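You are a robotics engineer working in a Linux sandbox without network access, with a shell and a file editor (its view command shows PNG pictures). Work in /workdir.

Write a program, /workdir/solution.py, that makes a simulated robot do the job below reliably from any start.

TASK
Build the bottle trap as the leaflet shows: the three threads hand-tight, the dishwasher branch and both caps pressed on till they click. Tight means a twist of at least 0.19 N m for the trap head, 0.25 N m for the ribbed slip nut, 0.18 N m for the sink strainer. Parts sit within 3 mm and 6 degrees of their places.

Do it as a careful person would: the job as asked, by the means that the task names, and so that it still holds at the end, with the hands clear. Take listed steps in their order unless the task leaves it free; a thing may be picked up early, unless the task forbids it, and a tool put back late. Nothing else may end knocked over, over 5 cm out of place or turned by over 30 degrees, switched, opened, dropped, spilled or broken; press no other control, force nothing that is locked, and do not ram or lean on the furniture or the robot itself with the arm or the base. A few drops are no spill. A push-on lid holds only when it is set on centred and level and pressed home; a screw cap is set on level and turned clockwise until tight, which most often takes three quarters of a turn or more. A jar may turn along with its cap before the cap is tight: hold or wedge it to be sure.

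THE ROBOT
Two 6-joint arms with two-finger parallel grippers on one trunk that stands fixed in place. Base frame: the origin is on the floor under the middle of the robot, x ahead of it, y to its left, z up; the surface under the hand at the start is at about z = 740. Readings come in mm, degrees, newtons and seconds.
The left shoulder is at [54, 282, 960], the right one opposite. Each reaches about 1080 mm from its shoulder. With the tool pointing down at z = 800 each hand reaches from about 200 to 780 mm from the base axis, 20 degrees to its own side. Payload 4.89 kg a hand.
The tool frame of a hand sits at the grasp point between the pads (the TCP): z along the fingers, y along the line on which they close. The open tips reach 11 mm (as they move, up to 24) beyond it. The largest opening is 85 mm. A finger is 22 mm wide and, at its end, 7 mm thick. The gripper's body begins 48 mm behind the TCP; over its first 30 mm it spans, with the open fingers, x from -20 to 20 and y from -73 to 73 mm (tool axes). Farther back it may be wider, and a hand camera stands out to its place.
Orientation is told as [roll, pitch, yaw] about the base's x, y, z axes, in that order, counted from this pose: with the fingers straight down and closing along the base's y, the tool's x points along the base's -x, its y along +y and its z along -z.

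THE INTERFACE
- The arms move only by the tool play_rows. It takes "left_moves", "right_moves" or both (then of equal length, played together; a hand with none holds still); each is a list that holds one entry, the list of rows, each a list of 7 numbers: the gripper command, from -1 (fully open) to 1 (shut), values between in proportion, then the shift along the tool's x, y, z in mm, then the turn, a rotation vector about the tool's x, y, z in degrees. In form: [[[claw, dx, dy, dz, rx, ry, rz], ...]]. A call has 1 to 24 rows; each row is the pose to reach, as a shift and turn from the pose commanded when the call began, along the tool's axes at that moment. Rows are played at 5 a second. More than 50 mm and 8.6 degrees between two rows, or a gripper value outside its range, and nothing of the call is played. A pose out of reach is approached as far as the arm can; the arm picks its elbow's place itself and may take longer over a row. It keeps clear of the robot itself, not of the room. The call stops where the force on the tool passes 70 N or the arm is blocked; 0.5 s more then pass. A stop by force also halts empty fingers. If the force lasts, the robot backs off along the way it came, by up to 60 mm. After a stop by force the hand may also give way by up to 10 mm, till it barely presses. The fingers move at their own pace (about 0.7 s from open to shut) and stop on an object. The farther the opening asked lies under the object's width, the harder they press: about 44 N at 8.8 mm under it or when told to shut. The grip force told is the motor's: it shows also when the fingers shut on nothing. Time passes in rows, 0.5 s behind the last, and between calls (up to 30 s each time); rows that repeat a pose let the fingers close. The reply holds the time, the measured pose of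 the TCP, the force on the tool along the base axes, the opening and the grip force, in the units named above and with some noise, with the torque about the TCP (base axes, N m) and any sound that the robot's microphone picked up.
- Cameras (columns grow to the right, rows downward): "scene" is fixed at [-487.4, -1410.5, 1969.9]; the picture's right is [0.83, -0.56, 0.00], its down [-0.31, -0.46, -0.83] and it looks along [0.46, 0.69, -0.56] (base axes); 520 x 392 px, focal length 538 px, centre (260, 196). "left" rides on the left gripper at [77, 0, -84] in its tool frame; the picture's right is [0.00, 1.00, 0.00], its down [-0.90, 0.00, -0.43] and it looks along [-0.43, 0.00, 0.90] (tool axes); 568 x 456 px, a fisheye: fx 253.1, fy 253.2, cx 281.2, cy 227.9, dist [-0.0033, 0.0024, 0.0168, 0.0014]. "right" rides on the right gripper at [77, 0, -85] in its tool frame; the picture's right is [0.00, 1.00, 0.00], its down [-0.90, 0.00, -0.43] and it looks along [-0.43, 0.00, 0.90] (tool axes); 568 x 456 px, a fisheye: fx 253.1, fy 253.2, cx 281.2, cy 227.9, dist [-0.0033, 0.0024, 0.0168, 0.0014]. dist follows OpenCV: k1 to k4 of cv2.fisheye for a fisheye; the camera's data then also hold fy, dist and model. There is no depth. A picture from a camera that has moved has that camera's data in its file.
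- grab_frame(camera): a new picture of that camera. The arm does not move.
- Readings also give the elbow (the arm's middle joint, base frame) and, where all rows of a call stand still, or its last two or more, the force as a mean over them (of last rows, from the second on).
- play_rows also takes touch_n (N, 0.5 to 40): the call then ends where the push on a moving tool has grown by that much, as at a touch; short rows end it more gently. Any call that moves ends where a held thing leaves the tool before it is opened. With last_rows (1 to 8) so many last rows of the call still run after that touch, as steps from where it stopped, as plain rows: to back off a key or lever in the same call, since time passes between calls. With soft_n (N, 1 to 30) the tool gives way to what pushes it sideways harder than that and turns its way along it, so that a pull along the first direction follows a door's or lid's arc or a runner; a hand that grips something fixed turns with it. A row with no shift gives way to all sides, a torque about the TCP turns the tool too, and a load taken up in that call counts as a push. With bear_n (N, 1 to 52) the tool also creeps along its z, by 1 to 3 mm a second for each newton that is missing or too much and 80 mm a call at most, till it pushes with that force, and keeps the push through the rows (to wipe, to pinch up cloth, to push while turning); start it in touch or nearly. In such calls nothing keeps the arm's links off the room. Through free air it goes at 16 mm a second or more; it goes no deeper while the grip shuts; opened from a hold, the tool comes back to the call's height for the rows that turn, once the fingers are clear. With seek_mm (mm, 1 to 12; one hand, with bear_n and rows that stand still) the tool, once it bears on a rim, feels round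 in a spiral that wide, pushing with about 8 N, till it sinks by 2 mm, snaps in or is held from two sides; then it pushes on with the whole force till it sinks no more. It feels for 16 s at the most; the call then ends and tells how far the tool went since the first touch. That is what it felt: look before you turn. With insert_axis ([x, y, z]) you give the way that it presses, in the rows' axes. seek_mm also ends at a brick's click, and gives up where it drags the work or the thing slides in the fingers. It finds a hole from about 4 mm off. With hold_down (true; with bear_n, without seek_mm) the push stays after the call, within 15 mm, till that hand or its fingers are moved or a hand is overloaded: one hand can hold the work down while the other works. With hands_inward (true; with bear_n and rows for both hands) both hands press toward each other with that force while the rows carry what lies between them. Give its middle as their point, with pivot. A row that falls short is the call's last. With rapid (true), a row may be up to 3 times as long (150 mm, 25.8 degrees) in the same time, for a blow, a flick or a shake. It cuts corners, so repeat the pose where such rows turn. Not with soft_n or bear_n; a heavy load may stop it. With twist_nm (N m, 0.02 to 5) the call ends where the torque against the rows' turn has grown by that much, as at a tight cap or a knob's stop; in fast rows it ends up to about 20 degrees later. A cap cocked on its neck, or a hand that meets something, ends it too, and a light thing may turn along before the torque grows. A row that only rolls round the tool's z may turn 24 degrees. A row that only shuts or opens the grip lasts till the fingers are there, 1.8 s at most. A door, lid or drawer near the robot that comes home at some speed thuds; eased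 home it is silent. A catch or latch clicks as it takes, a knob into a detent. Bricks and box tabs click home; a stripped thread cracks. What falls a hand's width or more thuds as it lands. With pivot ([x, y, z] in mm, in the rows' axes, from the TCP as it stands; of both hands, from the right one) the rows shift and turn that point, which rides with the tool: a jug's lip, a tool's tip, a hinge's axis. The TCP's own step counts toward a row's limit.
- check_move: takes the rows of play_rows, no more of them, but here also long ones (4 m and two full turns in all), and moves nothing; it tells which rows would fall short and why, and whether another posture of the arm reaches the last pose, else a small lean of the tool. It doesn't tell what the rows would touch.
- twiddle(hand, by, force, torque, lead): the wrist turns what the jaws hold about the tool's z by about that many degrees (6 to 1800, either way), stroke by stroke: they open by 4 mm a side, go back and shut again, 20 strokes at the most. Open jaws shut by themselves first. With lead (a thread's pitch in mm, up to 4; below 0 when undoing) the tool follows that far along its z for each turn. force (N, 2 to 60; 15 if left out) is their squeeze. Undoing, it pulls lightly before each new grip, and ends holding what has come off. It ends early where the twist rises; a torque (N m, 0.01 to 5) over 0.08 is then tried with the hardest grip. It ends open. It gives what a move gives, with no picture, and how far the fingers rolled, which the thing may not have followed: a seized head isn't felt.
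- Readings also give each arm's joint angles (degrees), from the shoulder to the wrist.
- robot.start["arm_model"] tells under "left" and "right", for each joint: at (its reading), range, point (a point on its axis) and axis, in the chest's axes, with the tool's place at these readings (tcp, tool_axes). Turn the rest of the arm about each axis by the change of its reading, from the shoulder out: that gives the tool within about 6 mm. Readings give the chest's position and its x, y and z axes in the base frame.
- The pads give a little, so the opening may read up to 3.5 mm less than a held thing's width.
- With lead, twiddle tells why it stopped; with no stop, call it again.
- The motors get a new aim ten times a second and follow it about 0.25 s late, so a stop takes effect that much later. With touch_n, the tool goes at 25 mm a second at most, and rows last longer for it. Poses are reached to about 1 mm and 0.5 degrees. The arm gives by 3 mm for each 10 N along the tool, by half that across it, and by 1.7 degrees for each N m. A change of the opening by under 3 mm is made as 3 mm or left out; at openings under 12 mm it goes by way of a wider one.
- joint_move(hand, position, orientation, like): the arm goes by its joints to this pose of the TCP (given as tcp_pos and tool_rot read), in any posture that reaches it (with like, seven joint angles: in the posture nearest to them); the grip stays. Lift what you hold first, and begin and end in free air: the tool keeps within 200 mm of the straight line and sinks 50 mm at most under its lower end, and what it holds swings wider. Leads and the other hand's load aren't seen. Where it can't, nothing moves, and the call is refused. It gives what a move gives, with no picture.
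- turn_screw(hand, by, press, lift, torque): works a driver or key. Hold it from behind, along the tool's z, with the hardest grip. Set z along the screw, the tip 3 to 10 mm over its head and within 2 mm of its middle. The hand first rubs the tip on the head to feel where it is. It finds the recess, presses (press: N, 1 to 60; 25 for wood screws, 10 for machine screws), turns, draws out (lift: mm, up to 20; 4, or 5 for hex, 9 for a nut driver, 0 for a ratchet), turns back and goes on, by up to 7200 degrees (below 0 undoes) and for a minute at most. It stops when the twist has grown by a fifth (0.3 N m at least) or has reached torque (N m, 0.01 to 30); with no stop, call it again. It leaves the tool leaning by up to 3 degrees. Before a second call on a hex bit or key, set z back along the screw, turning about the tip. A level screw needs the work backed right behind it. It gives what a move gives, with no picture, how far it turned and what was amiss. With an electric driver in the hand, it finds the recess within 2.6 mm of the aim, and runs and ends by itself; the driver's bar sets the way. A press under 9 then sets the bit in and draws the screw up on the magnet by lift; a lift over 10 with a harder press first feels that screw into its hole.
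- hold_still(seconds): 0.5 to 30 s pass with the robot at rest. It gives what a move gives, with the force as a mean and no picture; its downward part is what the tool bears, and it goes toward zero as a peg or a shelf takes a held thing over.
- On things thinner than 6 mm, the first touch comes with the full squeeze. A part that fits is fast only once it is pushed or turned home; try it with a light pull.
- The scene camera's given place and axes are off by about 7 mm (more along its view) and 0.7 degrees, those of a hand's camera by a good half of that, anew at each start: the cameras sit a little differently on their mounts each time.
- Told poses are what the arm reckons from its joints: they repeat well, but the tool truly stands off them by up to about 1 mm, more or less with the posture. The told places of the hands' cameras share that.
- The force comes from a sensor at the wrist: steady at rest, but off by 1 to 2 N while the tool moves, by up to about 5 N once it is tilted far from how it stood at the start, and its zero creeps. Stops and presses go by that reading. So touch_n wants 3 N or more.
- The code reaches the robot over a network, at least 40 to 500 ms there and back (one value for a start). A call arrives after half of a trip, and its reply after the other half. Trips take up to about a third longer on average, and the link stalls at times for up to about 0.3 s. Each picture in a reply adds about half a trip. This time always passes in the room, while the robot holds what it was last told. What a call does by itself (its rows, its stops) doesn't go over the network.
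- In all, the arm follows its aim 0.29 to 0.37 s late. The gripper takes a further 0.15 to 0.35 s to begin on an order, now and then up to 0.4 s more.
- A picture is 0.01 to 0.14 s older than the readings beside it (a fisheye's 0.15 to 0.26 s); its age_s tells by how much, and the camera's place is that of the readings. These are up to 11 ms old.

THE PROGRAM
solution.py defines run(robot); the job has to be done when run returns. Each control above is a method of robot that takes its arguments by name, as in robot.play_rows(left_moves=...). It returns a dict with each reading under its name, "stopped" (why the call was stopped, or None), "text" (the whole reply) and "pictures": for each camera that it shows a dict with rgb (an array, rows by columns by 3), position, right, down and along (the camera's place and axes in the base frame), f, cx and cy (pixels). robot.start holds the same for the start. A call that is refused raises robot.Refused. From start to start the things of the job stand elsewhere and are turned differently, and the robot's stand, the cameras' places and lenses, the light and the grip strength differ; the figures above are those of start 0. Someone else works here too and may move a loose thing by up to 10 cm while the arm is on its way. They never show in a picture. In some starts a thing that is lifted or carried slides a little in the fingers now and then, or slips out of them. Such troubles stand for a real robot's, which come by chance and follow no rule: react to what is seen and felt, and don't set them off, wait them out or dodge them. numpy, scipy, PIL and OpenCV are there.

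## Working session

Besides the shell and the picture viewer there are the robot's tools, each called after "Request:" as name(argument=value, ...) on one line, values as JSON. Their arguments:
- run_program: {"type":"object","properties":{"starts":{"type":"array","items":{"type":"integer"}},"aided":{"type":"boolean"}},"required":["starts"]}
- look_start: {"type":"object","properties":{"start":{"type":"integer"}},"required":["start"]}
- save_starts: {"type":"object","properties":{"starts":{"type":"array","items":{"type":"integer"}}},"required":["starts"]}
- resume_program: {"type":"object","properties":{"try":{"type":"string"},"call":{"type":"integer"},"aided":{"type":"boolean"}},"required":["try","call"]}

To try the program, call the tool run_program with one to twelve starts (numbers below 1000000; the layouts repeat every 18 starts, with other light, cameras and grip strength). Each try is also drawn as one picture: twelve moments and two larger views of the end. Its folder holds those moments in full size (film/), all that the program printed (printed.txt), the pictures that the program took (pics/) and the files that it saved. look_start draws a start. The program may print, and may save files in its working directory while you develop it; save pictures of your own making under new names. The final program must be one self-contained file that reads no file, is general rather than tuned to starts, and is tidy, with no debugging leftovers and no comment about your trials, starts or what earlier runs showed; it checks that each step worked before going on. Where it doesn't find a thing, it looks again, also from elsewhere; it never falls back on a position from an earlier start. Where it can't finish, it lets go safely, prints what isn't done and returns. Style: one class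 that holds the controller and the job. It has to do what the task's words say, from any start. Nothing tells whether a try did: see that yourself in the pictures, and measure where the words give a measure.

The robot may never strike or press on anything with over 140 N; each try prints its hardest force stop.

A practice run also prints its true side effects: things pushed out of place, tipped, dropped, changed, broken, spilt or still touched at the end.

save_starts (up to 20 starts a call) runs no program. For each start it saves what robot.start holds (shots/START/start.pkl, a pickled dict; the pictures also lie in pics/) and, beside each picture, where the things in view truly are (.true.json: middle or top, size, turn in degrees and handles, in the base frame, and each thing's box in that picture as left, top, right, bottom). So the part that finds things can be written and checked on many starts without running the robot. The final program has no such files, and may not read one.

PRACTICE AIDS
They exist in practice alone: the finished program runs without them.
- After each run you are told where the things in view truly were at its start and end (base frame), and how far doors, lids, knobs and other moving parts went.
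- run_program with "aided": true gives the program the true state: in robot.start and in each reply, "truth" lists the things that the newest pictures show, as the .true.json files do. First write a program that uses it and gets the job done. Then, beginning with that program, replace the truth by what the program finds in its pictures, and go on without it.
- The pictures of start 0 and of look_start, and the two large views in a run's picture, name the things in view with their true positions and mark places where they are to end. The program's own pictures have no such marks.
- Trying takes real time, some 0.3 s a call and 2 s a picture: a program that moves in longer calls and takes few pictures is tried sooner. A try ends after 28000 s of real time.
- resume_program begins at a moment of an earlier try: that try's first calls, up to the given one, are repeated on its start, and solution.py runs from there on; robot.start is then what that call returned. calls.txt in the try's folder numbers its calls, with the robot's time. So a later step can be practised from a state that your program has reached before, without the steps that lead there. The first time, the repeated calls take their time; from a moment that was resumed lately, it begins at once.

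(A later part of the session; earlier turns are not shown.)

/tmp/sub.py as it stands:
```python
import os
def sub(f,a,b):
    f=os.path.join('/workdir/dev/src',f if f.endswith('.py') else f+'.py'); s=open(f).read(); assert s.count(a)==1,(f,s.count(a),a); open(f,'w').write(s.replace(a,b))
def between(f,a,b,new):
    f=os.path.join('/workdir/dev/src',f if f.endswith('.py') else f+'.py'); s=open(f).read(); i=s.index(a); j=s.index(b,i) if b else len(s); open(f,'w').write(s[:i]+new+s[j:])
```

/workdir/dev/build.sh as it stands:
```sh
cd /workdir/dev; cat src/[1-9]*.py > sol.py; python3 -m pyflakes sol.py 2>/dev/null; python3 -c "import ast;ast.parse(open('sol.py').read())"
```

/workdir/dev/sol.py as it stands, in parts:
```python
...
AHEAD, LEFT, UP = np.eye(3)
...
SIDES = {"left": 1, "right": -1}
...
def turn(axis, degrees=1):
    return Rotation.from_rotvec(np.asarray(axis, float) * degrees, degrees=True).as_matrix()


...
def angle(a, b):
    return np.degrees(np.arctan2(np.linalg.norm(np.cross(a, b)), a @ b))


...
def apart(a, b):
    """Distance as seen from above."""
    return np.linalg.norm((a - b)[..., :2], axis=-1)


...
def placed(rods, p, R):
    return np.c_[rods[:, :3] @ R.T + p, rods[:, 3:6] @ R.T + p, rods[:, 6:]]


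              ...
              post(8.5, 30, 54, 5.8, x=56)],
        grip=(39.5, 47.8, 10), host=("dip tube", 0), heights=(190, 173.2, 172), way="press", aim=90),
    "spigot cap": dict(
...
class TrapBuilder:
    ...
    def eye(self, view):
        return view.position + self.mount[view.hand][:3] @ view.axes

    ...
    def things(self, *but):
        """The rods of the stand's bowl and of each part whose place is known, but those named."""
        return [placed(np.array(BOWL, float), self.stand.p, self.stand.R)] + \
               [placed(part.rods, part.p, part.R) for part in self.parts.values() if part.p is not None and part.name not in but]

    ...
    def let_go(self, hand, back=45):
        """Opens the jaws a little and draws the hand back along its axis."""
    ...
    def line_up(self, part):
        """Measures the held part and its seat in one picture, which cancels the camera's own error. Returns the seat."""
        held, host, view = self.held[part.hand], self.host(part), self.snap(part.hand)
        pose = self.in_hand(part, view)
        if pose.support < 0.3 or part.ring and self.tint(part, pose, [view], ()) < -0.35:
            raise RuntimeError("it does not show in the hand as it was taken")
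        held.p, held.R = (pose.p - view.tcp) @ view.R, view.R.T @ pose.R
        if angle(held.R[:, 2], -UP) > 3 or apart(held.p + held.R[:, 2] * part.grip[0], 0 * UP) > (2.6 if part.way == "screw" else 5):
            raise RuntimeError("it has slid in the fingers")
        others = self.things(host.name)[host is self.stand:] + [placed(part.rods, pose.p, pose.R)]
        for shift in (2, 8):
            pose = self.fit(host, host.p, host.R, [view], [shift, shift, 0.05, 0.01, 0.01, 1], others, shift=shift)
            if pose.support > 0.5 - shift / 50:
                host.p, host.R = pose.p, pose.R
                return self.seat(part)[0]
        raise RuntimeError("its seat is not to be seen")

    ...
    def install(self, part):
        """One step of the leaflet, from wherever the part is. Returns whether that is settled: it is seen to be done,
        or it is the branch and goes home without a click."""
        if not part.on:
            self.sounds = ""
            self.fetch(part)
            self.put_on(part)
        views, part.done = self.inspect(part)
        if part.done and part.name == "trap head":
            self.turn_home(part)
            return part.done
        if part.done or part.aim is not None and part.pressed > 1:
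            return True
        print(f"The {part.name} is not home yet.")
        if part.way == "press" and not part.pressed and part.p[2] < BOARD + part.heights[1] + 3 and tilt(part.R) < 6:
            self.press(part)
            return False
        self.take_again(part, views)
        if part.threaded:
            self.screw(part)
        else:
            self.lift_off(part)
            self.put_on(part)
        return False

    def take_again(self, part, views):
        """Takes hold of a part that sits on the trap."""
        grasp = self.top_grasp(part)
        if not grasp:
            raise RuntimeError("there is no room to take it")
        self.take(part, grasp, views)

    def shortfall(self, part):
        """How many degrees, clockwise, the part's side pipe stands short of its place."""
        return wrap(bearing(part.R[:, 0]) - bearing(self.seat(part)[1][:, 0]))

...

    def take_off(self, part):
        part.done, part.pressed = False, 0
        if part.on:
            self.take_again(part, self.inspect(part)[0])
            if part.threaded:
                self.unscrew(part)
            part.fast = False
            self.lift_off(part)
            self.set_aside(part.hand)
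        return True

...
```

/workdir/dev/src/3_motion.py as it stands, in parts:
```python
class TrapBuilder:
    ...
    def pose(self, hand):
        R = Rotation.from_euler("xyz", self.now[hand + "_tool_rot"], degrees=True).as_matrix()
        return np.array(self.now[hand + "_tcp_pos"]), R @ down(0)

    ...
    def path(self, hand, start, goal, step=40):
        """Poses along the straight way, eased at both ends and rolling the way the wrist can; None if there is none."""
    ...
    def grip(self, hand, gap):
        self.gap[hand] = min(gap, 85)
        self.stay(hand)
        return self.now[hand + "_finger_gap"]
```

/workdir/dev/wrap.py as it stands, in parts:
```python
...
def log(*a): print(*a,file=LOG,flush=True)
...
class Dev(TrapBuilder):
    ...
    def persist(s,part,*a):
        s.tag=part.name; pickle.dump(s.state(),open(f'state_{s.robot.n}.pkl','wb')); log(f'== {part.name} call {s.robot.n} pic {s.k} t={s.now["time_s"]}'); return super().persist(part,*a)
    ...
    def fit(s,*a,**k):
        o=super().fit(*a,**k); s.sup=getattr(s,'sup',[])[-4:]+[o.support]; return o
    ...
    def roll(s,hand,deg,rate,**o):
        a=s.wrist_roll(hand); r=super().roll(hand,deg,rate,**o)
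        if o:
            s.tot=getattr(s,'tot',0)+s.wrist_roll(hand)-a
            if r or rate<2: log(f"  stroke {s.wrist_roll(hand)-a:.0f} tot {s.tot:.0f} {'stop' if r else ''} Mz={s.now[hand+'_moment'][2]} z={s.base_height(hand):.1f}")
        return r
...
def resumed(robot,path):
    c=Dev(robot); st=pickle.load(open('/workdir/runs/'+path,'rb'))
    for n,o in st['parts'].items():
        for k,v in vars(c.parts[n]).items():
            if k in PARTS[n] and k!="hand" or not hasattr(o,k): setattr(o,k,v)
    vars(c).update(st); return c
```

```bash
cd /workdir && cat > /tmp/e2.py <<'E'
import sys; sys.path.insert(0,'/tmp')
from sub import *
sub('9_job','''    def take_off(self, part):''','''    def true_up(self, top, views):
        """The branch spins freely with the tube. Where it has come askew, it is turned back by the topmost part that
        is fast on it. Returns whether there was no need to."""
        branch, cap = self.parts["dishwasher branch"], self.parts["spigot cap"]
        if cap.done:
            offset, others = (cap.p - branch.p) @ branch.R, self.things(branch.name, cap.name)
            both = Record(rods=np.vstack([branch.rods, placed(cap.rods, offset, np.eye(3))]))
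            branch.R = max((self.fit(both, branch.p, turn(UP, yaw) @ branch.R, views, [2, 2, 0.1, 0.01, 0.01, 4], others, shift=2)
                            for yaw in range(-15, 16, 3)), key=lambda pose: pose.support).R
            cap.p = branch.p + branch.R @ offset
        short = self.shortfall(branch)
        if abs(short) < 2.1:
            return True
        print(f"The dishwasher branch stands {abs(short):.0f} degrees askew.")
        top.redone += 1
        if top.redone <= 2:
            self.take_again(top, [])
            self.roll(top.hand, short, 1)
            self.let_go(top.hand)
        return top.redone > 2

    def take_off(self, part):''')
sub('9_job','''            return part.done
        if part.done or''','''            return part.done
        if part.done and part.name in ("dishwasher branch", "sink strainer"):
            return self.true_up(part, views)
        if part.done or''')
E
python3 /tmp/e2.py && sh dev/build.sh && cat > solution.py <<'E'
import sys; sys.path.insert(0,'/workdir/dev')
from wrap import *
def run(robot):
    c=resumed(robot,'039_start279/state_522.pkl')
    for h in SIDES: c.aim[h]=c.pose(h)
    b=c.parts['dishwasher branch']; h=b.hand
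    c.take_again(b,[]); c.roll(h,-7,1); c.let_go(h)
    c.persist(b,c.install,10)
    for n in ('spigot cap','strainer gasket','sink strainer'): c.persist(c.parts[n],c.install,10)
    s=c.parts['sink strainer']
    c.take_again(s,[]); c.roll(s.hand,8,1); c.let_go(s.hand)
    c.persist(s,c.install,10)
    c.take_again(s,[]); c.roll(s.hand,-8,1); c.let_go(s.hand)
    c.persist(s,c.install,10)
    log(s.done,s.redone,c.robot.T['dishwasher branch'])
E
```

```text
(no output)
```

Request:
resume_program(try="039_start279", call=522, aided=true)

```text
start 279: the program ran to its end; ended at 1985 s after 335 calls; force stops 0; side effects: none; picture: runs/043_start279/film.png
truly, at the start (base frame, mm): catch cup middle [697.0, 123.0, 785.0], turned 177.0 degrees; bowl seal middle [645.0, 250.0, 763.0], turned -90.0 degrees; vent float middle [881.0, 235.0, 764.0], turned -167.0 degrees; dip tube middle [813.0, -453.0, 756.0], turned -179.0 degrees; slip washer middle [635.0, -140.0, 764.0], turned -90.0 degrees; strainer gasket middle [735.0, -300.0, 763.0], turned -90.0 degrees; strainer insert middle [821.0, -212.0, 770.0], turned 47.0 degrees; trap head middle [795.0, 167.0, 775.0], turned -13.0 degrees; vent cap middle [817.0, 328.0, 765.0], turned -85.0 degrees; ribbed slip nut middle [627.0, -244.0, 763.0], turned -112.0 degrees; dishwasher branch middle [735.0, -189.0, 779.0], turned -90.0 degrees; spigot cap middle [656.0, -343.0, 762.0], turned 114.0 degrees; sink strainer middle [835.0, -140.0, 772.0], turned -90.0 degrees; trap bowl stand middle [785.0, 0.0, 791.0], turned -90.0 degrees; trap parts board middle [840.0, 0.0, 761.0], turned -90.0 degrees
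truly, at the end (base frame, mm): dip tube middle [786.0, 0.0, 859.0], turned -15.0 degrees; strainer gasket middle [787.0, 1.0, 972.0], turned 120.0 degrees; strainer insert middle [821.0, -212.0, 770.0], turned 47.0 degrees; trap head middle [785.0, -31.0, 857.0], turned -90.0 degrees; vent cap middle [785.0, -63.0, 893.0], turned -69.0 degrees; ribbed slip nut middle [785.0, 1.0, 896.0], turned 126.0 degrees; dishwasher branch middle [787.0, 21.0, 951.0], turned -92.0 degrees; spigot cap middle [788.0, 57.0, 972.0], turned 3.0 degrees; sink strainer middle [786.0, 1.0, 979.0], turned -73.0 degrees; trap bowl stand middle [785.0, 1.0, 791.0], turned -90.0 degrees; leaflet middle [989.0, 0.0, 885.0], turned -90.0 degrees; trap parts board middle [840.0, 0.0, 761.0], turned -90.0 degrees
The dishwasher branch stands 7 degrees askew.
The spigot cap: it slipped out of the fingers.
The dishwasher branch stands 7 degrees askew.
The dishwasher branch stands 8 degrees askew.
```

```bash
cd /workdir && cp dev/sol.py solution.py; d=$(ls -d runs/*_start279 | tail -1); echo $d; cat $d/log.txt | cut -c1-200
```

```text
runs/043_start279
  grip room=20 slant=0 w=47.8 g=47.9/34.7 F=1.1,1.4,0.1
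== dishwasher branch call 10 pic 1 t=1263.0
  inspect True d=0.1,-0.5,0.6 t=0.4 sup=0.71 tint=0.86 err=-0.8,0.2,0.1 t0/0 y96.7/-83.0 [924.0, 978.0]
!! The dishwasher branch stands 7 degrees askew.
  grip room=20 slant=0 w=47.8 g=47.9/35.2 F=1.1,0.5,1.1
  inspect True d=0.1,-0.2,0.4 t=0.5 sup=0.70 tint=0.85 err=-1.7,0.8,0.1 t0/1 y89.8/-90.0 [924.0, 978.0]
== spigot cap call 33 pic 6 t=1310.6
  located q=0.79+0.66 err=-0.7,0.5,0.3 t0/0
  grip room=17 slant=0 w=24.8 g=24.8/34.2 F=0.8,0.8,0.9
  put down spigot cap -166,-255,-0 lean 0 dz=-0.8
  located q=0.83+0.65 err=0.0,-0.1,0.3 t0/0
  grip room=17 slant=0 w=24.8 g=24.5/33.8 F=-0.3,0.2,1.7
   STOP 72 stopped in row 12 (left hand): the held thing left the tool; the commanded pose is now the measured one
   HEARD 72 : thud
!! The spigot cap: it slipped out of the fingers.
  located q=0.77+0.66 err=-0.1,-0.2,0.4 t0/0
  grip room=17 slant=0 w=24.8 g=24.8/34.4 F=-0.4,-0.3,2.2
  lineup held d=-1.1,-0.3,-0.0 tilt=0.0 true d=-0,-0,-0 t0 seat d=1.9,-0.9 sup=0.61,0.56,0.62,0.67 tint=0.17
  lowered z=211.3 want 212 touch F=-0.1,-0.9,2.9 
  push True tips=218.9
  inspect True d=0.7,0.8,0.4 t=3.6 sup=0.71 tint=0.96 err=-0.5,-0.2,0.0 t0/1 [961.0, 982.0]
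== strainer gasket call 118 pic 20 t=1502.7
  located q=0.71+0.73 err=-0.7,0.5,1.0 t0/0
   pinch 47.00 0.93
   pinch 47.00 2.40
   pinch 47.33 0.85
   pinch 47.33 0.20
   pinch 47.00 3.20
   pinch 47.33 0.68
  grip room=14 slant=0 w=47.8 g=47.6/0.6 F=0.1,0.3,0.2
   pinch 47.33 0.68
  lineup held d=0.0,-0.4,0.0 tilt=0.0 true d=-1,-0,0 t0 seat d=-0.2,0.5 sup=0.73,0.61,0.67,0.66 tint=0.92
  lowered z=219.9 want 216 free F=0.2,0.0,-0.4 
  inspect True d=-0.6,0.4,0.7 t=1.2 sup=0.81 tint=0.98 err=-0.3,-0.8,-0.4 t0/1 [968.0, 975.0]
== sink strainer call 190 pic 26 t=1649.4
  located q=0.49+0.49 err=-0.9,0.2,0.5 t0/0
  grip room=14 slant=0 w=57.8 g=57.6/35.7 F=0.9,0.0,1.2
  lineup held d=-0.4,1.1,0.0 tilt=0.0 true d=-0,-0,1 t0 seat d=-1.5,0.1 sup=0.51,0.49,0.50,0.67 tint=-0.21
  lowered z=213.8 want 213 touch F=0.0,-0.1,0.1 
  stroke 90 tot 1080 stop Mz=-0.08 z=207.1
  stroke 6 tot 1086 stop Mz=-0.01 z=207.5
  inspect True d=-0.4,-0.5,0.2 t=0.8 sup=0.59 tint=0.37 err=-0.7,0.1,0.0 t0/0 [959.0, 999.0]
  grip room=20 slant=0 w=57.8 g=56.8/33.5 F=0.6,0.5,0.3
== sink strainer call 281 pic 33 t=1875.2
  inspect True d=-0.0,-0.6,0.3 t=1.1 sup=0.62 tint=0.34 err=-1.1,-0.0,0.0 t0/0 [959.0, 999.0]
!! The dishwasher branch stands 7 degrees askew.
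  grip room=20 slant=0 w=57.8 g=56.8/31.0 F=0.3,0.4,0.3
  inspect True d=-0.1,0.1,-0.0 t=0.7 sup=0.61 tint=0.53 err=-1.2,0.3,-0.0 t0/0 [959.0, 999.0]
  grip room=20 slant=0 w=57.8 g=56.8/31.4 F=0.3,-0.4,0.5
== sink strainer call 313 pic 39 t=1941.2
  inspect True d=-0.7,0.0,0.2 t=0.8 sup=0.60 tint=0.56 err=-0.7,-0.0,0.0 t0/0 [959.0, 999.0]
!! The dishwasher branch stands 8 degrees askew.
  grip room=20 slant=0 w=57.8 g=56.8/30.8 F=0.8,0.1,0.7
  inspect True d=-0.1,-0.2,0.3 t=1.1 sup=0.62 tint=0.54 err=-1.0,0.3,0.0 t0/0 [959.0, 999.0]
True 2 {'name': 'dishwasher branch', 'centre': [787.0, 21.0, 951.0], 'size': [88.0, 48.0, 54.0], 'yaw': -92.0, 'tilt': 0, 'foot_top_z': [924.0, 978.0]}
```

```bash
cd /workdir && grep -n -B14 "^PARTS" dev/src/2_parts.py; awk 'length>128{print FILENAME": "FNR": "length}' dev/src/*.py
```

```text
15-PLATE = [(-55, -70, 12), (55, -70, 12), (55, 70, 12), (-55, 70, 12)]
16-PEGS = [post(17, 0, 12, x=x, y=y) for x, y in ((-140, 250), (-150, -140), (-50, -300))] + \
17-       [post(13, 0, 31, x=x, y=y) for x, y in ((-50, -210), (50, -300))]
18-LEAFLET = [(105, -213, 0), (105, 213, 0), (302, 213, 267), (302, -213, 267)]
19-OFF_TABLE = [(-215, -900, -12), (-215, 900, -12), (-700, 900, -12), (-700, -900, -12)]
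20-
21-# The parts in the leaflet's order.
22-#   rests    (tilt, roll) in which it may lie, besides upright;  mouth: its open end, if its outline is alike at both
23-#   grip     height of the fingertips on it when it is taken from above, its width there, and the squeeze under that
24-#   host     the part that shows where its seat is, and the seat's distance from the host's axis
25-#   heights  of its lower end over the board: where it first can touch the trap, where it bears, where it is home
26-#   way      how it is put on;  aim: the direction of its side pipe, from the stand's
27-#   twist    the torque to tighten it with, in N m
28-LYING, LEANING, UPTURNED = [(90, 0)], [(28, 0)], [(180, 0)]
29:PARTS = {
dev/src/2_parts.py: 45: 129
dev/src/2_parts.py: 62: 129
dev/src/4_vision.py: 207: 134
dev/src/5_room.py: 18: 129
dev/src/7_grasp.py: 78: 131
dev/src/8_mount.py: 58: 133
dev/src/8_mount.py: 80: 129
dev/src/9_job.py: 145: 130
```

```bash
cd /workdir && cat > /tmp/e3.py <<'E'
import sys; sys.path.insert(0,'/tmp')
from sub import *
sub('2_parts','''#   way      how it is put on;  aim: the direction of its side pipe, from the stand's
''','''#   way      how it is put on
#   aim      the direction of its side pipe, from the stand's (the branch gives by a degree as the strainer is tightened)
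''')
sub('2_parts','way="press", aim=90)','way="press", aim=91)')
sub('9_job','if abs(short) < 2.1:','if abs(short) < 2.5:')
sub('9_job','''            branch.R = max((self.fit(both, branch.p, turn(UP, yaw) @ branch.R, views, [2, 2, 0.1, 0.01, 0.01, 4], others, shift=2)
                            for yaw in range(-15, 16, 3)), key=lambda pose: pose.support).R
''','''            poses = [self.fit(both, branch.p, turn(UP, yaw) @ branch.R, views, [2, 2, 0.1, 0.01, 0.01, 4], others, shift=2)
                     for yaw in range(-15, 16, 3)]
            branch.R = max(poses, key=lambda pose: pose.support).R
''')
sub('8_mount','''        if angle(held.R[:, 2], -UP) > 3 or apart(held.p + held.R[:, 2] * part.grip[0], 0 * UP) > (2.6 if part.way == "screw" else 5):
''','''        off_centre = apart(held.p + held.R[:, 2] * part.grip[0], 0 * UP)
        if angle(held.R[:, 2], -UP) > 3 or off_centre > (2.6 if part.way == "screw" else 5):
''')
E
python3 /tmp/e3.py; sed -n 205,208p dev/src/4_vision.py; sed -n 76,79p dev/src/7_grasp.py; grep -n "\.aim\b" dev/src/*.py | grep -v "self.aim" | cut -c1-170
```

```text
                turns = [turn(UP, yaw) @ turn(LEFT, lean) @ turn(UP, roll) for yaw in yaws]
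                score, centre, R = self.match(part, best, seed, ground, turns, 15 + abs(part.rods[:, :6]).max() / 2.5)
                if not any(np.linalg.norm(centre - r[1]) < 6 and r[2][2, 2] == R[2, 2] and np.trace(r[2].T @ R) > 2.7 for r in rough):
                    rough.append((score, centre, R, ground, best, len(yaws) > 1))
            axis = rod[3:6] - rod[:3]
            yaws = range(0, 360, 30) if abs(unit(axis)[2]) > 0.8 else (bearing(axis), bearing(-axis))
            holds += [(rod[:3] + share * axis, yaw, 2 * rod[6]) for share in (0.15, 0.5, 0.85) for yaw in yaws if axis @ axis > 60]
        for (point, yaw, width), lean, dip in product(holds, range(-60, 61, 20), (4.5, 9)):
dev/src/4_vision.py:204:                yaws = range(0, 180 if lean == 90 else 360, 20) if part.aim is not None or lean % 180 else [0]
dev/src/7_grasp.py:37:                if part.aim is None:
dev/src/8_mount.py:11:        return at_height(p, BOARD + part.heights[2]), self.stand.R @ turn(UP, part.aim or 0)
dev/src/8_mount.py:17:        for yaw in range(0, 360, 15) if part.aim is None else [0]:
dev/src/8_mount.py:43:        if part.aim is not None:
dev/src/8_mount.py:78:        R = self.seat(part)[1] @ held.R.T if part.aim is not None else \
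dev/src/8_mount.py:128:        self.tamp(part, 0 if part.aim is None else 37, yaw, 45)
dev/src/9_job.py:21:        for rise in [0] if part.aim is not None and part.fast else np.arange(0, part.heights[0] - part.heights[2] + 9, 4):
dev/src/9_job.py:22:            for yaw in [0] if part.aim is None else range(-12, 22, 3) if part.fast else range(0, 360, 8):
dev/src/9_job.py:85:        if part.done or part.aim is not None and part.pressed > 1:
```

```bash
cd /workdir && cat > /tmp/e4.py <<'E'
import sys; sys.path.insert(0,'/tmp')
from sub import *
sub('2_parts','''#   way      how it is put on
#   aim      the direction of its side pipe, from the stand's (the branch gives by a degree as the strainer is tightened)
''','''#   way      how it is put on;  aim: the direction of its side pipe, from the stand's
''')
sub('2_parts','''UPTURNED = [(90, 0)], [(28, 0)], [(180, 0)]
''','''UPTURNED = [(90, 0)], [(28, 0)], [(180, 0)]
BRANCH_GIVE = 1                         # degrees that the branch turns along, though held, as the strainer is tightened
''')
sub('2_parts','way="press", aim=91)','way="press", aim=90 + BRANCH_GIVE)')
sub('9_job','''        short = self.shortfall(branch)
        if abs(short) < 2.5:''','''        short = self.shortfall(branch) + BRANCH_GIVE * top.threaded
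        if abs(short) < 2:''')
sub('4_vision','''                if not any(np.linalg.norm(centre - r[1]) < 6 and r[2][2, 2] == R[2, 2] and np.trace(r[2].T @ R) > 2.7 for r in rough):
''','''                if not any(np.linalg.norm(centre - p) < 6 and Q[2, 2] == R[2, 2] and np.trace(Q.T @ R) > 2.7
                           for _, p, Q, *_ in rough):
''')
sub('7_grasp','''            holds += [(rod[:3] + share * axis, yaw, 2 * rod[6]) for share in (0.15, 0.5, 0.85) for yaw in yaws if axis @ axis > 60]
''','''            if axis @ axis > 60:
                holds += [(rod[:3] + share * axis, yaw, 2 * rod[6]) for share in (0.15, 0.5, 0.85) for yaw in yaws]
''')
E
python3 /tmp/e4.py; sh dev/build.sh; cp dev/sol.py dev/sol_v4.py; cp dev/sol.py solution.py; python3 -c "import solution"; awk 'length>130' solution.py
```

```text
(no output)
```

Request:
run_program(starts=[288,289,290,291,292,293,294,298,300,301,302,303])

```text
start 288: the program ran to its end; ended at 1599 s after 764 calls; force stops 0; side effects: none; picture: runs/044_start288/film.png
truly, at the start (base frame, mm): catch cup middle [507.0, 309.0, 785.0], turned 24.0 degrees; bowl seal middle [445.0, 400.0, 763.0], turned -90.0 degrees; vent float middle [685.0, 401.0, 764.0], turned 49.0 degrees; dip tube middle [540.0, -320.0, 756.0], turned -180.0 degrees; slip washer middle [435.0, 10.0, 764.0], turned -90.0 degrees; strainer gasket middle [535.0, -150.0, 763.0], turned -90.0 degrees; strainer insert middle [606.0, -58.0, 770.0], turned 10.0 degrees; trap head middle [536.0, 435.0, 775.0], turned 105.0 degrees; vent cap middle [631.0, 344.0, 765.0], turned -127.0 degrees; ribbed slip nut middle [417.0, -65.0, 763.0], turned -35.0 degrees; dishwasher branch middle [531.0, -16.0,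 779.0], turned 75.0 degrees; spigot cap middle [429.0, -216.0, 750.0], turned -71.0 degrees; sink strainer middle [635.0, 10.0, 772.0], turned -90.0 degrees; yellow dish towel middle [770.0, -341.0, 769.0], its own corners [[883.0, -395.0, 746.0], [785.0, -349.0, 741.0], [691.0, -293.0, 741.0], [800.0, -280.0, 741.0]], 16% lying open; trap bowl stand middle [585.0, 150.0, 791.0], turned -90.0 degrees; trap parts board middle [640.0, 150.0, 761.0], turned -90.0 degrees
truly, at the end (base frame, mm): dip tube middle [585.0, 150.0, 859.0], turned -140.0 degrees; slip washer middle [585.0, 150.0, 898.0], turned 20.0 degrees; strainer gasket middle [585.0, 150.0, 972.0], turned 35.0 degrees; strainer insert middle [586.0, 151.0, 996.0], turned 15.0 degrees; trap head middle [585.0, 119.0, 857.0], turned -90.0 degrees; vent cap middle [585.0, 86.0, 893.0], turned -150.0 degrees; ribbed slip nut middle [585.0, 150.0, 896.0], turned 65.0 degrees; dishwasher branch middle [585.0, 171.0, 951.0], turned -90.0 degrees; sink strainer middle [585.0, 150.0, 979.0], turned -133.0 degrees; trap bowl stand middle [585.0, 150.0, 791.0], turned -90.0 degrees
The trap head: it slipped out of the fingers.
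The vent cap: it slipped out of the fingers.
The dip tube: it is no longer where it was.
The spigot cap: the fingers met something on the way to it.
The sink strainer: it slipped out of the fingers.
The bottle trap is built.

start 289: the program ran to its end; ended at 1441 s after 672 calls; force stops 0; side effects: none; picture: runs/044_start289/film.png
truly, at the start (base frame, mm): catch cup middle [600.0, 238.0, 785.0], turned 97.0 degrees; bowl seal middle [495.0, 350.0, 763.0], turned -90.0 degrees; vent float middle [726.0, 357.0, 764.0], turned 72.0 degrees; dip tube middle [688.0, -285.0, 822.0], turned -58.0 degrees; slip washer middle [485.0, -40.0, 764.0], turned -90.0 degrees; strainer gasket middle [585.0, -200.0, 763.0], turned -90.0 degrees; strainer insert middle [701.0, -124.0, 770.0], turned -115.0 degrees; trap head middle [625.0, 398.0, 775.0], turned 93.0 degrees; vent cap middle [561.0, 330.0, 765.0], turned 179.0 degrees; ribbed slip nut middle [457.0, -114.0, 763.0], turned 58.0 degrees; dishwasher branch middle [497.0, 70.0, 779.0], turned -134.0 degrees; spigot cap middle [639.0, -239.0, 762.0], turned -104.0 degrees; sink strainer middle [617.0, -15.0, 772.0], turned -87.0 degrees; leaflet middle [839.0, 100.0, 885.0], turned -90.0 degrees; trap bowl stand middle [635.0, 100.0, 791.0], turned -90.0 degrees; trap parts board middle [690.0, 100.0, 761.0], turned -90.0 degrees
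truly, at the end (base frame, mm): dip tube middle [635.0, 100.0, 859.0], turned 94.0 degrees; slip washer middle [636.0, 101.0, 898.0], turned 62.0 degrees; strainer gasket middle [636.0, 100.0, 972.0], turned 28.0 degrees; strainer insert middle [636.0, 101.0, 996.0], turned 9.0 degrees; trap head middle [635.0, 69.0, 857.0], turned -90.0 degrees; vent cap middle [635.0, 36.0, 893.0], turned 59.0 degrees; ribbed slip nut middle [635.0, 100.0, 896.0], turned 37.0 degrees; dishwasher branch middle [635.0, 121.0, 951.0], turned -89.0 degrees; spigot cap middle [635.0, 157.0, 972.0], turned 62.0 degrees; sink strainer middle [635.0, 101.0, 979.0], turned 21.0 degrees
The bottle trap is built.

start 290: the program ran to its end; ended at 1694 s after 886 calls; force stops 0; side effects: trap branch on the floor; picture: runs/044_start290/film.png
truly, at the start (base frame, mm): catch cup middle [473.0, -3.0, 785.0], turned 76.0 degrees; bowl seal middle [495.0, 200.0, 763.0], turned -90.0 degrees; vent float middle [745.0, 182.0, 764.0], turned -13.0 degrees; dip tube middle [611.0, -423.0, 822.0], turned -129.0 degrees; slip washer middle [485.0, -190.0, 764.0], turned -90.0 degrees; strainer gasket middle [585.0, -350.0, 763.0], turned -90.0 degrees; strainer insert middle [674.0, -288.0, 770.0], turned -164.0 degrees; trap head middle [644.0, 231.0, 775.0], turned 80.0 degrees; vent cap middle [523.0, 278.0, 765.0], turned 49.0 degrees; ribbed slip nut middle [449.0, -280.0, 763.0], turned -34.0 degrees; dishwasher branch middle [589.0, -196.0, 779.0], turned 31.0 degrees; spigot cap middle [448.0, -428.0, 752.0], turned -179.0 degrees; sink strainer middle [685.0, -190.0, 772.0], turned -90.0 degrees; trap bowl stand middle [635.0, -50.0, 791.0], turned -90.0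 degrees; trap parts board middle [690.0, -50.0, 761.0], turned -90.0 degrees; leaflet middle [839.0, -50.0, 885.0], turned -90.0 degrees
truly, at the end (base frame, mm): dip tube middle [635.0, -50.0, 859.0], turned 10.0 degrees; strainer gasket middle [585.0, -350.0, 763.0], turned -90.0 degrees; strainer insert middle [674.0, -288.0, 770.0], turned -164.0 degrees; trap head middle [635.0, -81.0, 857.0], turned -90.0 degrees; vent cap middle [636.0, -114.0, 893.0], turned 39.0 degrees; ribbed slip nut middle [635.0, -50.0, 896.0], turned 54.0 degrees; spigot cap middle [448.0, -428.0, 752.0], turned -179.0 degrees; sink strainer middle [685.0, -190.0, 772.0], turned -90.0 degrees
The vent cap: it slipped out of the fingers.
The vent cap: it is no longer where it was.
The vent cap: it is no longer where it was.
The vent cap: it is no longer where it was.
The vent cap: it is no longer where it was.
The vent cap: it is no longer where it was.
The vent cap: it is no longer where it was.
The vent cap: it is no longer where it was.
The vent cap: it is no longer where it was.
The dishwasher branch: it slipped out of the fingers.
Stopped: the dishwasher branch is not to be found.
Not done: dishwasher branch, spigot cap, strainer gasket, sink strainer, strainer insert.

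start 291: the program ran to its end; ended at 1296 s after 674 calls; force stops 0; side effects: none; picture: runs/044_start291/film.png
truly, at the start (base frame, mm): catch cup middle [582.0, 112.0, 785.0], turned 119.0 degrees; bowl seal middle [495.0, 250.0, 763.0], turned -90.0 degrees; vent float middle [702.0, 303.0, 764.0], turned -7.0 degrees; dip tube middle [502.0, -374.0, 822.0], turned 42.0 degrees; slip washer middle [485.0, -140.0, 764.0], turned -90.0 degrees; strainer gasket middle [585.0, -300.0, 763.0], turned -90.0 degrees; strainer insert middle [648.0, -243.0, 770.0], turned -82.0 degrees; trap head middle [640.0, 192.0, 775.0], turned -170.0 degrees; vent cap middle [578.0, 346.0, 765.0], turned 59.0 degrees; ribbed slip nut middle [458.0, -239.0, 763.0], turned 27.0 degrees; dishwasher branch middle [568.0, -135.0, 779.0], turned -106.0 degrees; spigot cap middle [586.0, -371.0, 750.0], turned -155.0 degrees; sink strainer middle [685.0, -140.0, 772.0], turned -90.0 degrees; trap bowl stand middle [635.0, 0.0, 791.0], turned -90.0 degrees; trap parts board middle [690.0, 0.0, 761.0], turned -90.0 degrees; leaflet middle [839.0, 0.0, 885.0], turned -90.0 degrees
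truly, at the end (base frame, mm): dip tube middle [635.0, 1.0, 859.0], turned -52.0 degrees; slip washer middle [636.0, 1.0, 898.0], turned -30.0 degrees; strainer gasket middle [636.0, 1.0, 972.0], turned -82.0 degrees; strainer insert middle [636.0, 1.0, 996.0], turned -51.0 degrees; trap head middle [635.0, -31.0, 857.0], turned -90.0 degrees; vent cap middle [635.0, -63.0, 893.0], turned 59.0 degrees; ribbed slip nut middle [635.0, 1.0, 896.0], turned 110.0 degrees; dishwasher branch middle [635.0, 21.0, 951.0], turned -90.0 degrees; spigot cap middle [636.0, 57.0, 972.0], turned 146.0 degrees; sink strainer middle [635.0, 1.0, 979.0], turned 45.0 degrees
The bottle trap is built.

start 292: the program ran to its end; ended at 1282 s after 709 calls; force stops 0; side effects: none; picture: runs/044_start292/film.png
truly, at the start (base frame, mm): catch cup middle [499.0, 63.0, 785.0], turned 131.0 degrees; bowl seal middle [445.0, 200.0, 763.0], turned -90.0 degrees; vent float middle [673.0, 188.0, 764.0], turned -96.0 degrees; dip tube middle [548.0, -429.0, 822.0], turned -139.0 degrees; slip washer middle [435.0, -190.0, 764.0], turned -90.0 degrees; strainer gasket middle [535.0, -350.0, 763.0], turned -90.0 degrees; strainer insert middle [610.0, -274.0, 770.0], turned -16.0 degrees; trap head middle [613.0, 125.0, 775.0], turned 82.0 degrees; vent cap middle [457.0, 292.0, 765.0], turned 150.0 degrees; ribbed slip nut middle [421.0, -31.0, 763.0], turned -16.0 degrees; dishwasher branch middle [535.0, -240.0, 779.0], turned -90.0 degrees; spigot cap middle [392.0, -377.0, 762.0], turned -148.0 degrees; sink strainer middle [635.0, -190.0, 772.0], turned -90.0 degrees; trap bowl stand middle [585.0, -50.0, 791.0], turned -90.0 degrees; trap parts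 board middle [640.0, -50.0, 761.0], turned -90.0 degrees; leaflet middle [789.0, -50.0, 885.0], turned -90.0 degrees
truly, at the end (base frame, mm): catch cup middle [586.0, -50.0, 807.0], turned -137.0 degrees; dip tube middle [586.0, -50.0, 859.0], turned 16.0 degrees; slip washer middle [586.0, -50.0, 898.0], turned -30.0 degrees; strainer gasket middle [586.0, -50.0, 972.0], turned -95.0 degrees; strainer insert middle [586.0, -50.0, 996.0], turned -108.0 degrees; trap head middle [586.0, -82.0, 857.0], turned -90.0 degrees; vent cap middle [586.0, -114.0, 893.0], turned -91.0 degrees; ribbed slip nut middle [585.0, -50.0, 896.0], turned 69.0 degrees; dishwasher branch middle [586.0, -30.0, 951.0], turned -91.0 degrees; spigot cap middle [587.0, 6.0, 972.0], turned 151.0 degrees; sink strainer middle [586.0, -50.0, 979.0], turned 41.0 degrees
The dishwasher branch stands 2 degrees askew.
The bottle trap is built.

start 293: the program ran to its end; ended at 6459 s after 2263 calls; force stops 0; side effects: none; picture: runs/044_start293/film.png
truly, at the start (base frame, mm): catch cup middle [527.0, 114.0, 785.0], turned 162.0 degrees; bowl seal middle [445.0, 250.0, 763.0], turned -90.0 degrees; vent float middle [642.0, 200.0, 764.0], turned 118.0 degrees; dip tube middle [558.0, -373.0, 822.0], turned -107.0 degrees; slip washer middle [435.0, -140.0, 764.0], turned -90.0 degrees; strainer gasket middle [535.0, -300.0, 763.0], turned -90.0 degrees; strainer insert middle [424.0, -209.0, 770.0], turned 66.0 degrees; trap head middle [449.0, 354.0, 772.0], turned -152.0 degrees; vent cap middle [626.0, 376.0, 755.0], turned -11.0 degrees; ribbed slip nut middle [420.0, 18.0, 763.0], turned 75.0 degrees; dishwasher branch middle [535.0, -190.0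, 779.0], turned -90.0 degrees; spigot cap middle [460.0, -400.0, 750.0], turned -96.0 degrees; sink strainer middle [635.0, -140.0, 772.0], turned -90.0 degrees; trap bowl stand middle [585.0, 0.0, 791.0], turned -90.0 degrees; trap parts board middle [640.0, 0.0, 761.0], turned -90.0 degrees; leaflet middle [789.0, 0.0, 885.0], turned -90.0 degrees
truly, at the end (base frame, mm): dip tube middle [586.0, 0.0, 859.0], turned 160.0 degrees; slip washer middle [586.0, 0.0, 898.0], turned -89.0 degrees; strainer gasket middle [535.0, -300.0, 763.0], turned -90.0 degrees; strainer insert middle [424.0, -209.0, 770.0], turned 66.0 degrees; trap head middle [585.0, -31.0, 857.0], turned -90.0 degrees; vent cap middle [585.0, -64.0, 893.0], turned 137.0 degrees; ribbed slip nut middle [585.0, 0.0, 896.0], turned 164.0 degrees; dishwasher branch middle [585.0, 21.0, 951.0], turned -89.0 degrees; spigot cap middle [419.0, -315.0, 762.0], turned -105.0 degrees; sink strainer middle [635.0, -140.0, 772.0], turned -90.0 degrees
The spigot cap: it does not stay upright.
The spigot cap: it does not stay upright.
The spigot cap: it does not stay upright.
The spigot cap: it does not stay upright.
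The spigot cap: it does not stay upright.
The spigot cap: it does not stay upright.
The spigot cap: it does not stay upright.
The spigot cap: it does not stay upright.
The spigot cap: it does not stay upright.
The spigot cap: it does not stay upright.
Not done: spigot cap, strainer gasket, sink strainer, strainer insert.

start 294: the program ran to its end; ended at 611 s after 286 calls; force stops 0; side effects: none; picture: runs/044_start294/film.png
truly, at the start (base frame, mm): catch cup middle [637.0, 175.0, 785.0], turned -95.0 degrees; bowl seal middle [545.0, 300.0, 763.0], turned -90.0 degrees; vent float middle [752.0, 251.0, 764.0], turned -75.0 degrees; dip tube middle [701.0, -323.0, 822.0], turned 152.0 degrees; slip washer middle [535.0, -90.0, 764.0], turned -90.0 degrees; strainer gasket middle [635.0, -250.0, 763.0], turned -90.0 degrees; strainer insert middle [678.0, -160.0, 770.0], turned -11.0 degrees; trap head middle [625.0, 412.0, 771.0], turned 95.0 degrees; vent cap middle [736.0, 343.0, 765.0], turned -96.0 degrees; ribbed slip nut middle [600.0, -179.0, 763.0], turned -52.0 degrees; dishwasher branch middle [572.0, 66.0, 779.0], turned -78.0 degrees; spigot cap middle [537.0, -286.0, 762.0], turned -148.0 degrees; sink strainer middle [703.0, -76.0, 772.0], turned 4.0 degrees; trap bowl stand middle [685.0, 50.0, 791.0], turned -90.0 degrees; trap parts board middle [740.0, 50.0, 761.0], turned -90.0 degrees; leaflet middle [889.0, 50.0, 885.0], turned -90.0 degrees
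truly, at the end (base frame, mm): catch cup middle [685.0, 50.0, 807.0], turned 14.0 degrees; bowl seal middle [685.0, 50.0, 833.0], turned 133.0 degrees; vent float middle [752.0, 251.0, 764.0], turned -75.0 degrees; dip tube middle [701.0, -323.0, 822.0], turned 152.0 degrees; slip washer middle [535.0, -90.0, 764.0], turned -90.0 degrees; strainer gasket middle [635.0, -250.0, 763.0], turned -90.0 degrees; strainer insert middle [678.0, -160.0, 770.0], turned -11.0 degrees; trap head middle [625.0, 412.0, 771.0], turned 95.0 degrees; vent cap middle [736.0, 343.0, 765.0], turned -96.0 degrees; ribbed slip nut middle [600.0, -179.0, 763.0], turned -52.0 degrees; dishwasher branch middle [572.0, 66.0, 779.0], turned -78.0 degrees; spigot cap middle [537.0, -286.0, 762.0], turned -148.0 degrees; sink strainer middle [656.0, 202.0, 772.0], turned 4.0 degrees
The trap head: it is no longer where it was.
The trap head: it is no longer where it was.
The trap head: it is no longer where it was.
The trap head: it is no longer where it was.
The trap head: it is no longer where it was.
The trap head: it is no longer where it was.
The trap head: it is no longer where it was.
The trap head: it is no longer where it was.
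The trap head: it is no longer where it was.
The trap head: it is no longer where it was.
Not done: trap head, vent float, vent cap, dip tube, slip washer, ribbed slip nut, dishwasher branch, spigot cap, strainer gasket, sink strainer, strainer insert.

start 298: the program ran to its end; ended at 1429 s after 659 calls; force stops 0; side effects: none; picture: runs/044_start298/film.png
truly, at the start (base frame, mm): catch cup middle [586.0, 157.0, 785.0], turned -75.0 degrees; bowl seal middle [595.0, 300.0, 763.0], turned -90.0 degrees; vent float middle [792.0, 326.0, 764.0], turned -70.0 degrees; dip tube middle [619.0, -297.0, 834.0], turned -25.0 degrees; slip washer middle [585.0, -90.0, 764.0], turned -90.0 degrees; strainer gasket middle [685.0, -250.0, 763.0], turned -90.0 degrees; strainer insert middle [796.0, -171.0, 770.0], turned 44.0 degrees; trap head middle [714.0, 242.0, 775.0], turned 174.0 degrees; vent cap middle [693.0, 392.0, 765.0], turned -66.0 degrees; ribbed slip nut middle [617.0, -182.0, 763.0], turned 109.0 degrees; dishwasher branch middle [600.0, 55.0, 779.0], turned -77.0 degrees; spigot cap middle [781.0, -332.0, 750.0], turned 148.0 degrees; sink strainer middle [785.0, -90.0, 772.0], turned -90.0 degrees; trap bowl stand middle [735.0, 50.0, 791.0], turned -90.0 degrees; trap parts board middle [790.0, 50.0, 761.0], turned -90.0 degrees; yellow dish towel middle [920.0, -441.0, 769.0], its own corners [[1033.0, -495.0, 746.0], [935.0, -449.0, 741.0], [841.0, -393.0, 741.0], [950.0, -380.0, 741.0]], 16% lying open
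truly, at the end (base frame, mm): catch cup middle [734.0, 50.0, 807.0], turned -87.0 degrees; dip tube middle [735.0, 50.0, 859.0], turned 49.0 degrees; slip washer middle [735.0, 51.0, 898.0], turned -59.0 degrees; strainer gasket middle [735.0, 51.0, 972.0], turned 3.0 degrees; strainer insert middle [735.0, 51.0, 996.0], turned 101.0 degrees; trap head middle [735.0, 19.0, 857.0], turned -90.0 degrees; vent cap middle [735.0, -14.0, 893.0], turned 54.0 degrees; ribbed slip nut middle [735.0, 50.0, 896.0], turned -164.0 degrees; dishwasher branch middle [735.0, 71.0, 951.0], turned -90.0 degrees; spigot cap middle [735.0, 107.0, 972.0], turned -8.0 degrees; sink strainer middle [735.0, 51.0, 979.0], turned -75.0 degrees
The bottle trap is built.

start 300: the program ran to its end; ended at 1510 s after 698 calls; force stops 0; side effects: none; picture: runs/044_start300/film.png
truly, at the start (base frame, mm): catch cup middle [536.0, 170.0, 785.0], turned 125.0 degrees; bowl seal middle [545.0, 350.0, 763.0], turned -90.0 degrees; vent float middle [797.0, 396.0, 764.0], turned -19.0 degrees; dip tube middle [737.0, -277.0, 822.0], turned 18.0 degrees; slip washer middle [535.0, -40.0, 764.0], turned -90.0 degrees; strainer gasket middle [635.0, -200.0, 763.0], turned -90.0 degrees; strainer insert middle [735.0, -120.0, 770.0], turned -90.0 degrees; trap head middle [639.0, 296.0, 775.0], turned -4.0 degrees; vent cap middle [560.0, 416.0, 765.0], turned -128.0 degrees; ribbed slip nut middle [527.0, 63.0, 763.0], turned -92.0 degrees; dishwasher branch middle [628.0, -65.0, 779.0], turned 11.0 degrees; spigot cap middle [608.0, -278.0, 750.0], turned 134.0 degrees; sink strainer middle [735.0, -40.0, 772.0], turned -90.0 degrees; trap bowl stand middle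 [685.0, 100.0, 791.0], turned -90.0 degrees; trap parts board middle [740.0, 100.0, 761.0], turned -90.0 degrees; leaflet middle [889.0, 100.0, 885.0], turned -90.0 degrees
truly, at the end (base frame, mm): dip tube middle [685.0, 101.0, 859.0], turned -136.0 degrees; slip washer middle [685.0, 101.0, 898.0], turned -90.0 degrees; strainer gasket middle [685.0, 101.0, 972.0], turned 88.0 degrees; strainer insert middle [685.0, 101.0, 996.0], turned -18.0 degrees; trap head middle [685.0, 69.0, 857.0], turned -90.0 degrees; vent cap middle [685.0, 37.0, 893.0], turned -144.0 degrees; ribbed slip nut middle [685.0, 101.0, 896.0], turned 129.0 degrees; dishwasher branch middle [685.0, 121.0, 951.0], turned -90.0 degrees; spigot cap middle [685.0, 157.0, 972.0], turned 4.0 degrees; sink strainer middle [685.0, 101.0, 979.0], turned -55.0 degrees
The strainer gasket: it did not come up with the hand.
The bottle trap is built.

start 301: the program ran to its end; ended at 1345 s after 678 calls; force stops 0; side effects: none; picture: runs/044_start301/film.png
truly, at the start (base frame, mm): catch cup middle [576.0, 73.0, 785.0], turned 65.0 degrees; bowl seal middle [545.0, 200.0, 763.0], turned -90.0 degrees; vent float middle [765.0, 163.0, 764.0], turned 36.0 degrees; dip tube middle [564.0, -350.0, 834.0], turned -42.0 degrees; slip washer middle [535.0, -190.0, 764.0], turned -90.0 degrees; strainer gasket middle [635.0, -350.0, 763.0], turned -90.0 degrees; strainer insert middle [735.0, -270.0, 770.0], turned -90.0 degrees; trap head middle [645.0, 199.0, 789.0], turned -90.0 degrees; vent cap middle [708.0, 215.0, 765.0], turned -180.0 degrees; ribbed slip nut middle [532.0, -125.0, 763.0], turned -16.0 degrees; dishwasher branch middle [627.0, -202.0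, 779.0], turned 17.0 degrees; spigot cap middle [565.0, -420.0, 750.0], turned 75.0 degrees; sink strainer middle [735.0, -190.0, 772.0], turned -90.0 degrees; trap bowl stand middle [685.0, -50.0, 791.0], turned -90.0 degrees; yellow dish towel middle [870.0, -541.0, 769.0], its own corners [[983.0, -594.0, 746.0], [885.0, -549.0, 741.0], [792.0, -493.0, 741.0], [900.0, -479.0, 741.0]], 16% lying open; trap parts board middle [740.0, -50.0, 761.0], turned -90.0 degrees
truly, at the end (base frame, mm): dip tube middle [686.0, -50.0, 860.0], turned 83.0 degrees; slip washer middle [686.0, -50.0, 898.0], turned -133.0 degrees; strainer gasket middle [686.0, -49.0, 972.0], turned -94.0 degrees; strainer insert middle [686.0, -49.0, 997.0], turned -79.0 degrees; trap head middle [685.0, -81.0, 857.0], turned -90.0 degrees; vent cap middle [686.0, -114.0, 893.0], turned -60.0 degrees; ribbed slip nut middle [685.0, -50.0, 896.0], turned 54.0 degrees; dishwasher branch middle [686.0, -29.0, 951.0], turned -91.0 degrees; spigot cap middle [686.0, 7.0, 972.0], turned -164.0 degrees; sink strainer middle [686.0, -49.0, 979.0], turned 39.0 degrees
The dishwasher branch: the arm was stopped: stopped in row 1 (right hand): the held thing left the tool; the commanded pose is now the measured one.
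The dishwasher branch stands 4 degrees askew.
The bottle trap is built.

start 302: the program ran to its end; ended at 1447 s after 786 calls; force stops 0; side effects: none; picture: runs/044_start302/film.png
truly, at the start (base frame, mm): catch cup middle [699.0, 122.0, 785.0], turned 156.0 degrees; bowl seal middle [495.0, 250.0, 763.0], turned -90.0 degrees; vent float middle [552.0, 164.0, 764.0], turned 35.0 degrees; dip tube middle [606.0, -375.0, 822.0], turned 21.0 degrees; slip washer middle [485.0, -140.0, 764.0], turned -90.0 degrees; strainer gasket middle [585.0, -300.0, 763.0], turned -90.0 degrees; strainer insert middle [685.0, -220.0, 770.0], turned -90.0 degrees; trap head middle [595.0, 249.0, 789.0], turned -90.0 degrees; vent cap middle [526.0, 337.0, 765.0], turned -159.0 degrees; ribbed slip nut middle [477.0, -234.0, 763.0], turned 79.0 degrees; dishwasher branch middle [498.0, -49.0, 779.0], turned -63.0 degrees; spigot cap middle [676.0, -377.0, 750.0], turned 52.0 degrees; sink strainer middle [683.0, -121.0, 772.0], turned 95.0 degrees; trap bowl stand middle [635.0, 0.0, 791.0], turned -90.0 degrees; leaflet middle [839.0, 0.0, 885.0], turned -90.0 degrees; trap parts board middle [690.0, 0.0, 761.0], turned -90.0 degrees
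truly, at the end (base frame, mm): dip tube middle [635.0, 0.0, 859.0], turned 166.0 degrees; slip washer middle [635.0, 0.0, 898.0], turned -90.0 degrees; strainer gasket middle [636.0, -1.0, 972.0], turned 154.0 degrees; strainer insert middle [636.0, 1.0, 996.0], turned -51.0 degrees; trap head middle [635.0, -31.0, 857.0], turned -90.0 degrees; vent cap middle [635.0, -64.0, 893.0], turned -140.0 degrees; ribbed slip nut middle [635.0, 0.0, 896.0], turned 172.0 degrees; dishwasher branch middle [635.0, 20.0, 951.0], turned -89.0 degrees; spigot cap middle [634.0, 56.0, 972.0], turned 170.0 degrees; sink strainer middle [635.0, 0.0, 979.0], turned 59.0 degrees
The strainer gasket: it did not come up with the hand.
The strainer insert: it slipped out of the fingers.
The bottle trap is built.

start 303: the program ran to its end; ended at 1359 s after 674 calls; force stops 0; side effects: none; picture: runs/044_start303/film.png
truly, at the start (base frame, mm): catch cup middle [404.0, 102.0, 785.0], turned -177.0 degrees; bowl seal middle [445.0, 300.0, 763.0], turned -90.0 degrees; vent float middle [534.0, 211.0, 764.0], turned 99.0 degrees; dip tube middle [616.0, -349.0, 822.0], turned 70.0 degrees; slip washer middle [435.0, -90.0, 764.0], turned -90.0 degrees; strainer gasket middle [535.0, -250.0, 763.0], turned -90.0 degrees; strainer insert middle [635.0, -170.0, 770.0], turned -90.0 degrees; trap head middle [476.0, 414.0, 771.0], turned 71.0 degrees; vent cap middle [551.0, 375.0, 765.0], turned 162.0 degrees; ribbed slip nut middle [435.0, -170.0, 763.0], turned -90.0 degrees; dishwasher branch middle [535.0, -140.0, 779.0], turned -90.0 degrees; spigot cap middle [491.0, -332.0, 750.0], turned -150.0 degrees; sink strainer middle [464.0, -4.0, 772.0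], turned 147.0 degrees; trap bowl stand middle [585.0, 50.0, 791.0], turned -90.0 degrees; leaflet middle [789.0, 50.0, 885.0], turned -90.0 degrees; trap parts board middle [640.0, 50.0, 761.0], turned -90.0 degrees
truly, at the end (base frame, mm): catch cup middle [585.0, 51.0, 807.0], turned 32.0 degrees; dip tube middle [585.0, 50.0, 859.0], turned -18.0 degrees; slip washer middle [585.0, 51.0, 898.0], turned -149.0 degrees; strainer gasket middle [585.0, 51.0, 972.0], turned 153.0 degrees; strainer insert middle [586.0, 51.0, 996.0], turned 32.0 degrees; trap head middle [585.0, 19.0, 857.0], turned -90.0 degrees; vent cap middle [584.0, -14.0, 893.0], turned -75.0 degrees; ribbed slip nut middle [585.0, 50.0, 896.0], turned 10.0 degrees; dishwasher branch middle [585.0, 71.0, 951.0], turned -89.0 degrees; spigot cap middle [585.0, 106.0, 972.0], turned -30.0 degrees; sink strainer middle [585.0, 50.0, 979.0], turned 135.0 degrees
The bottle trap is built.
```

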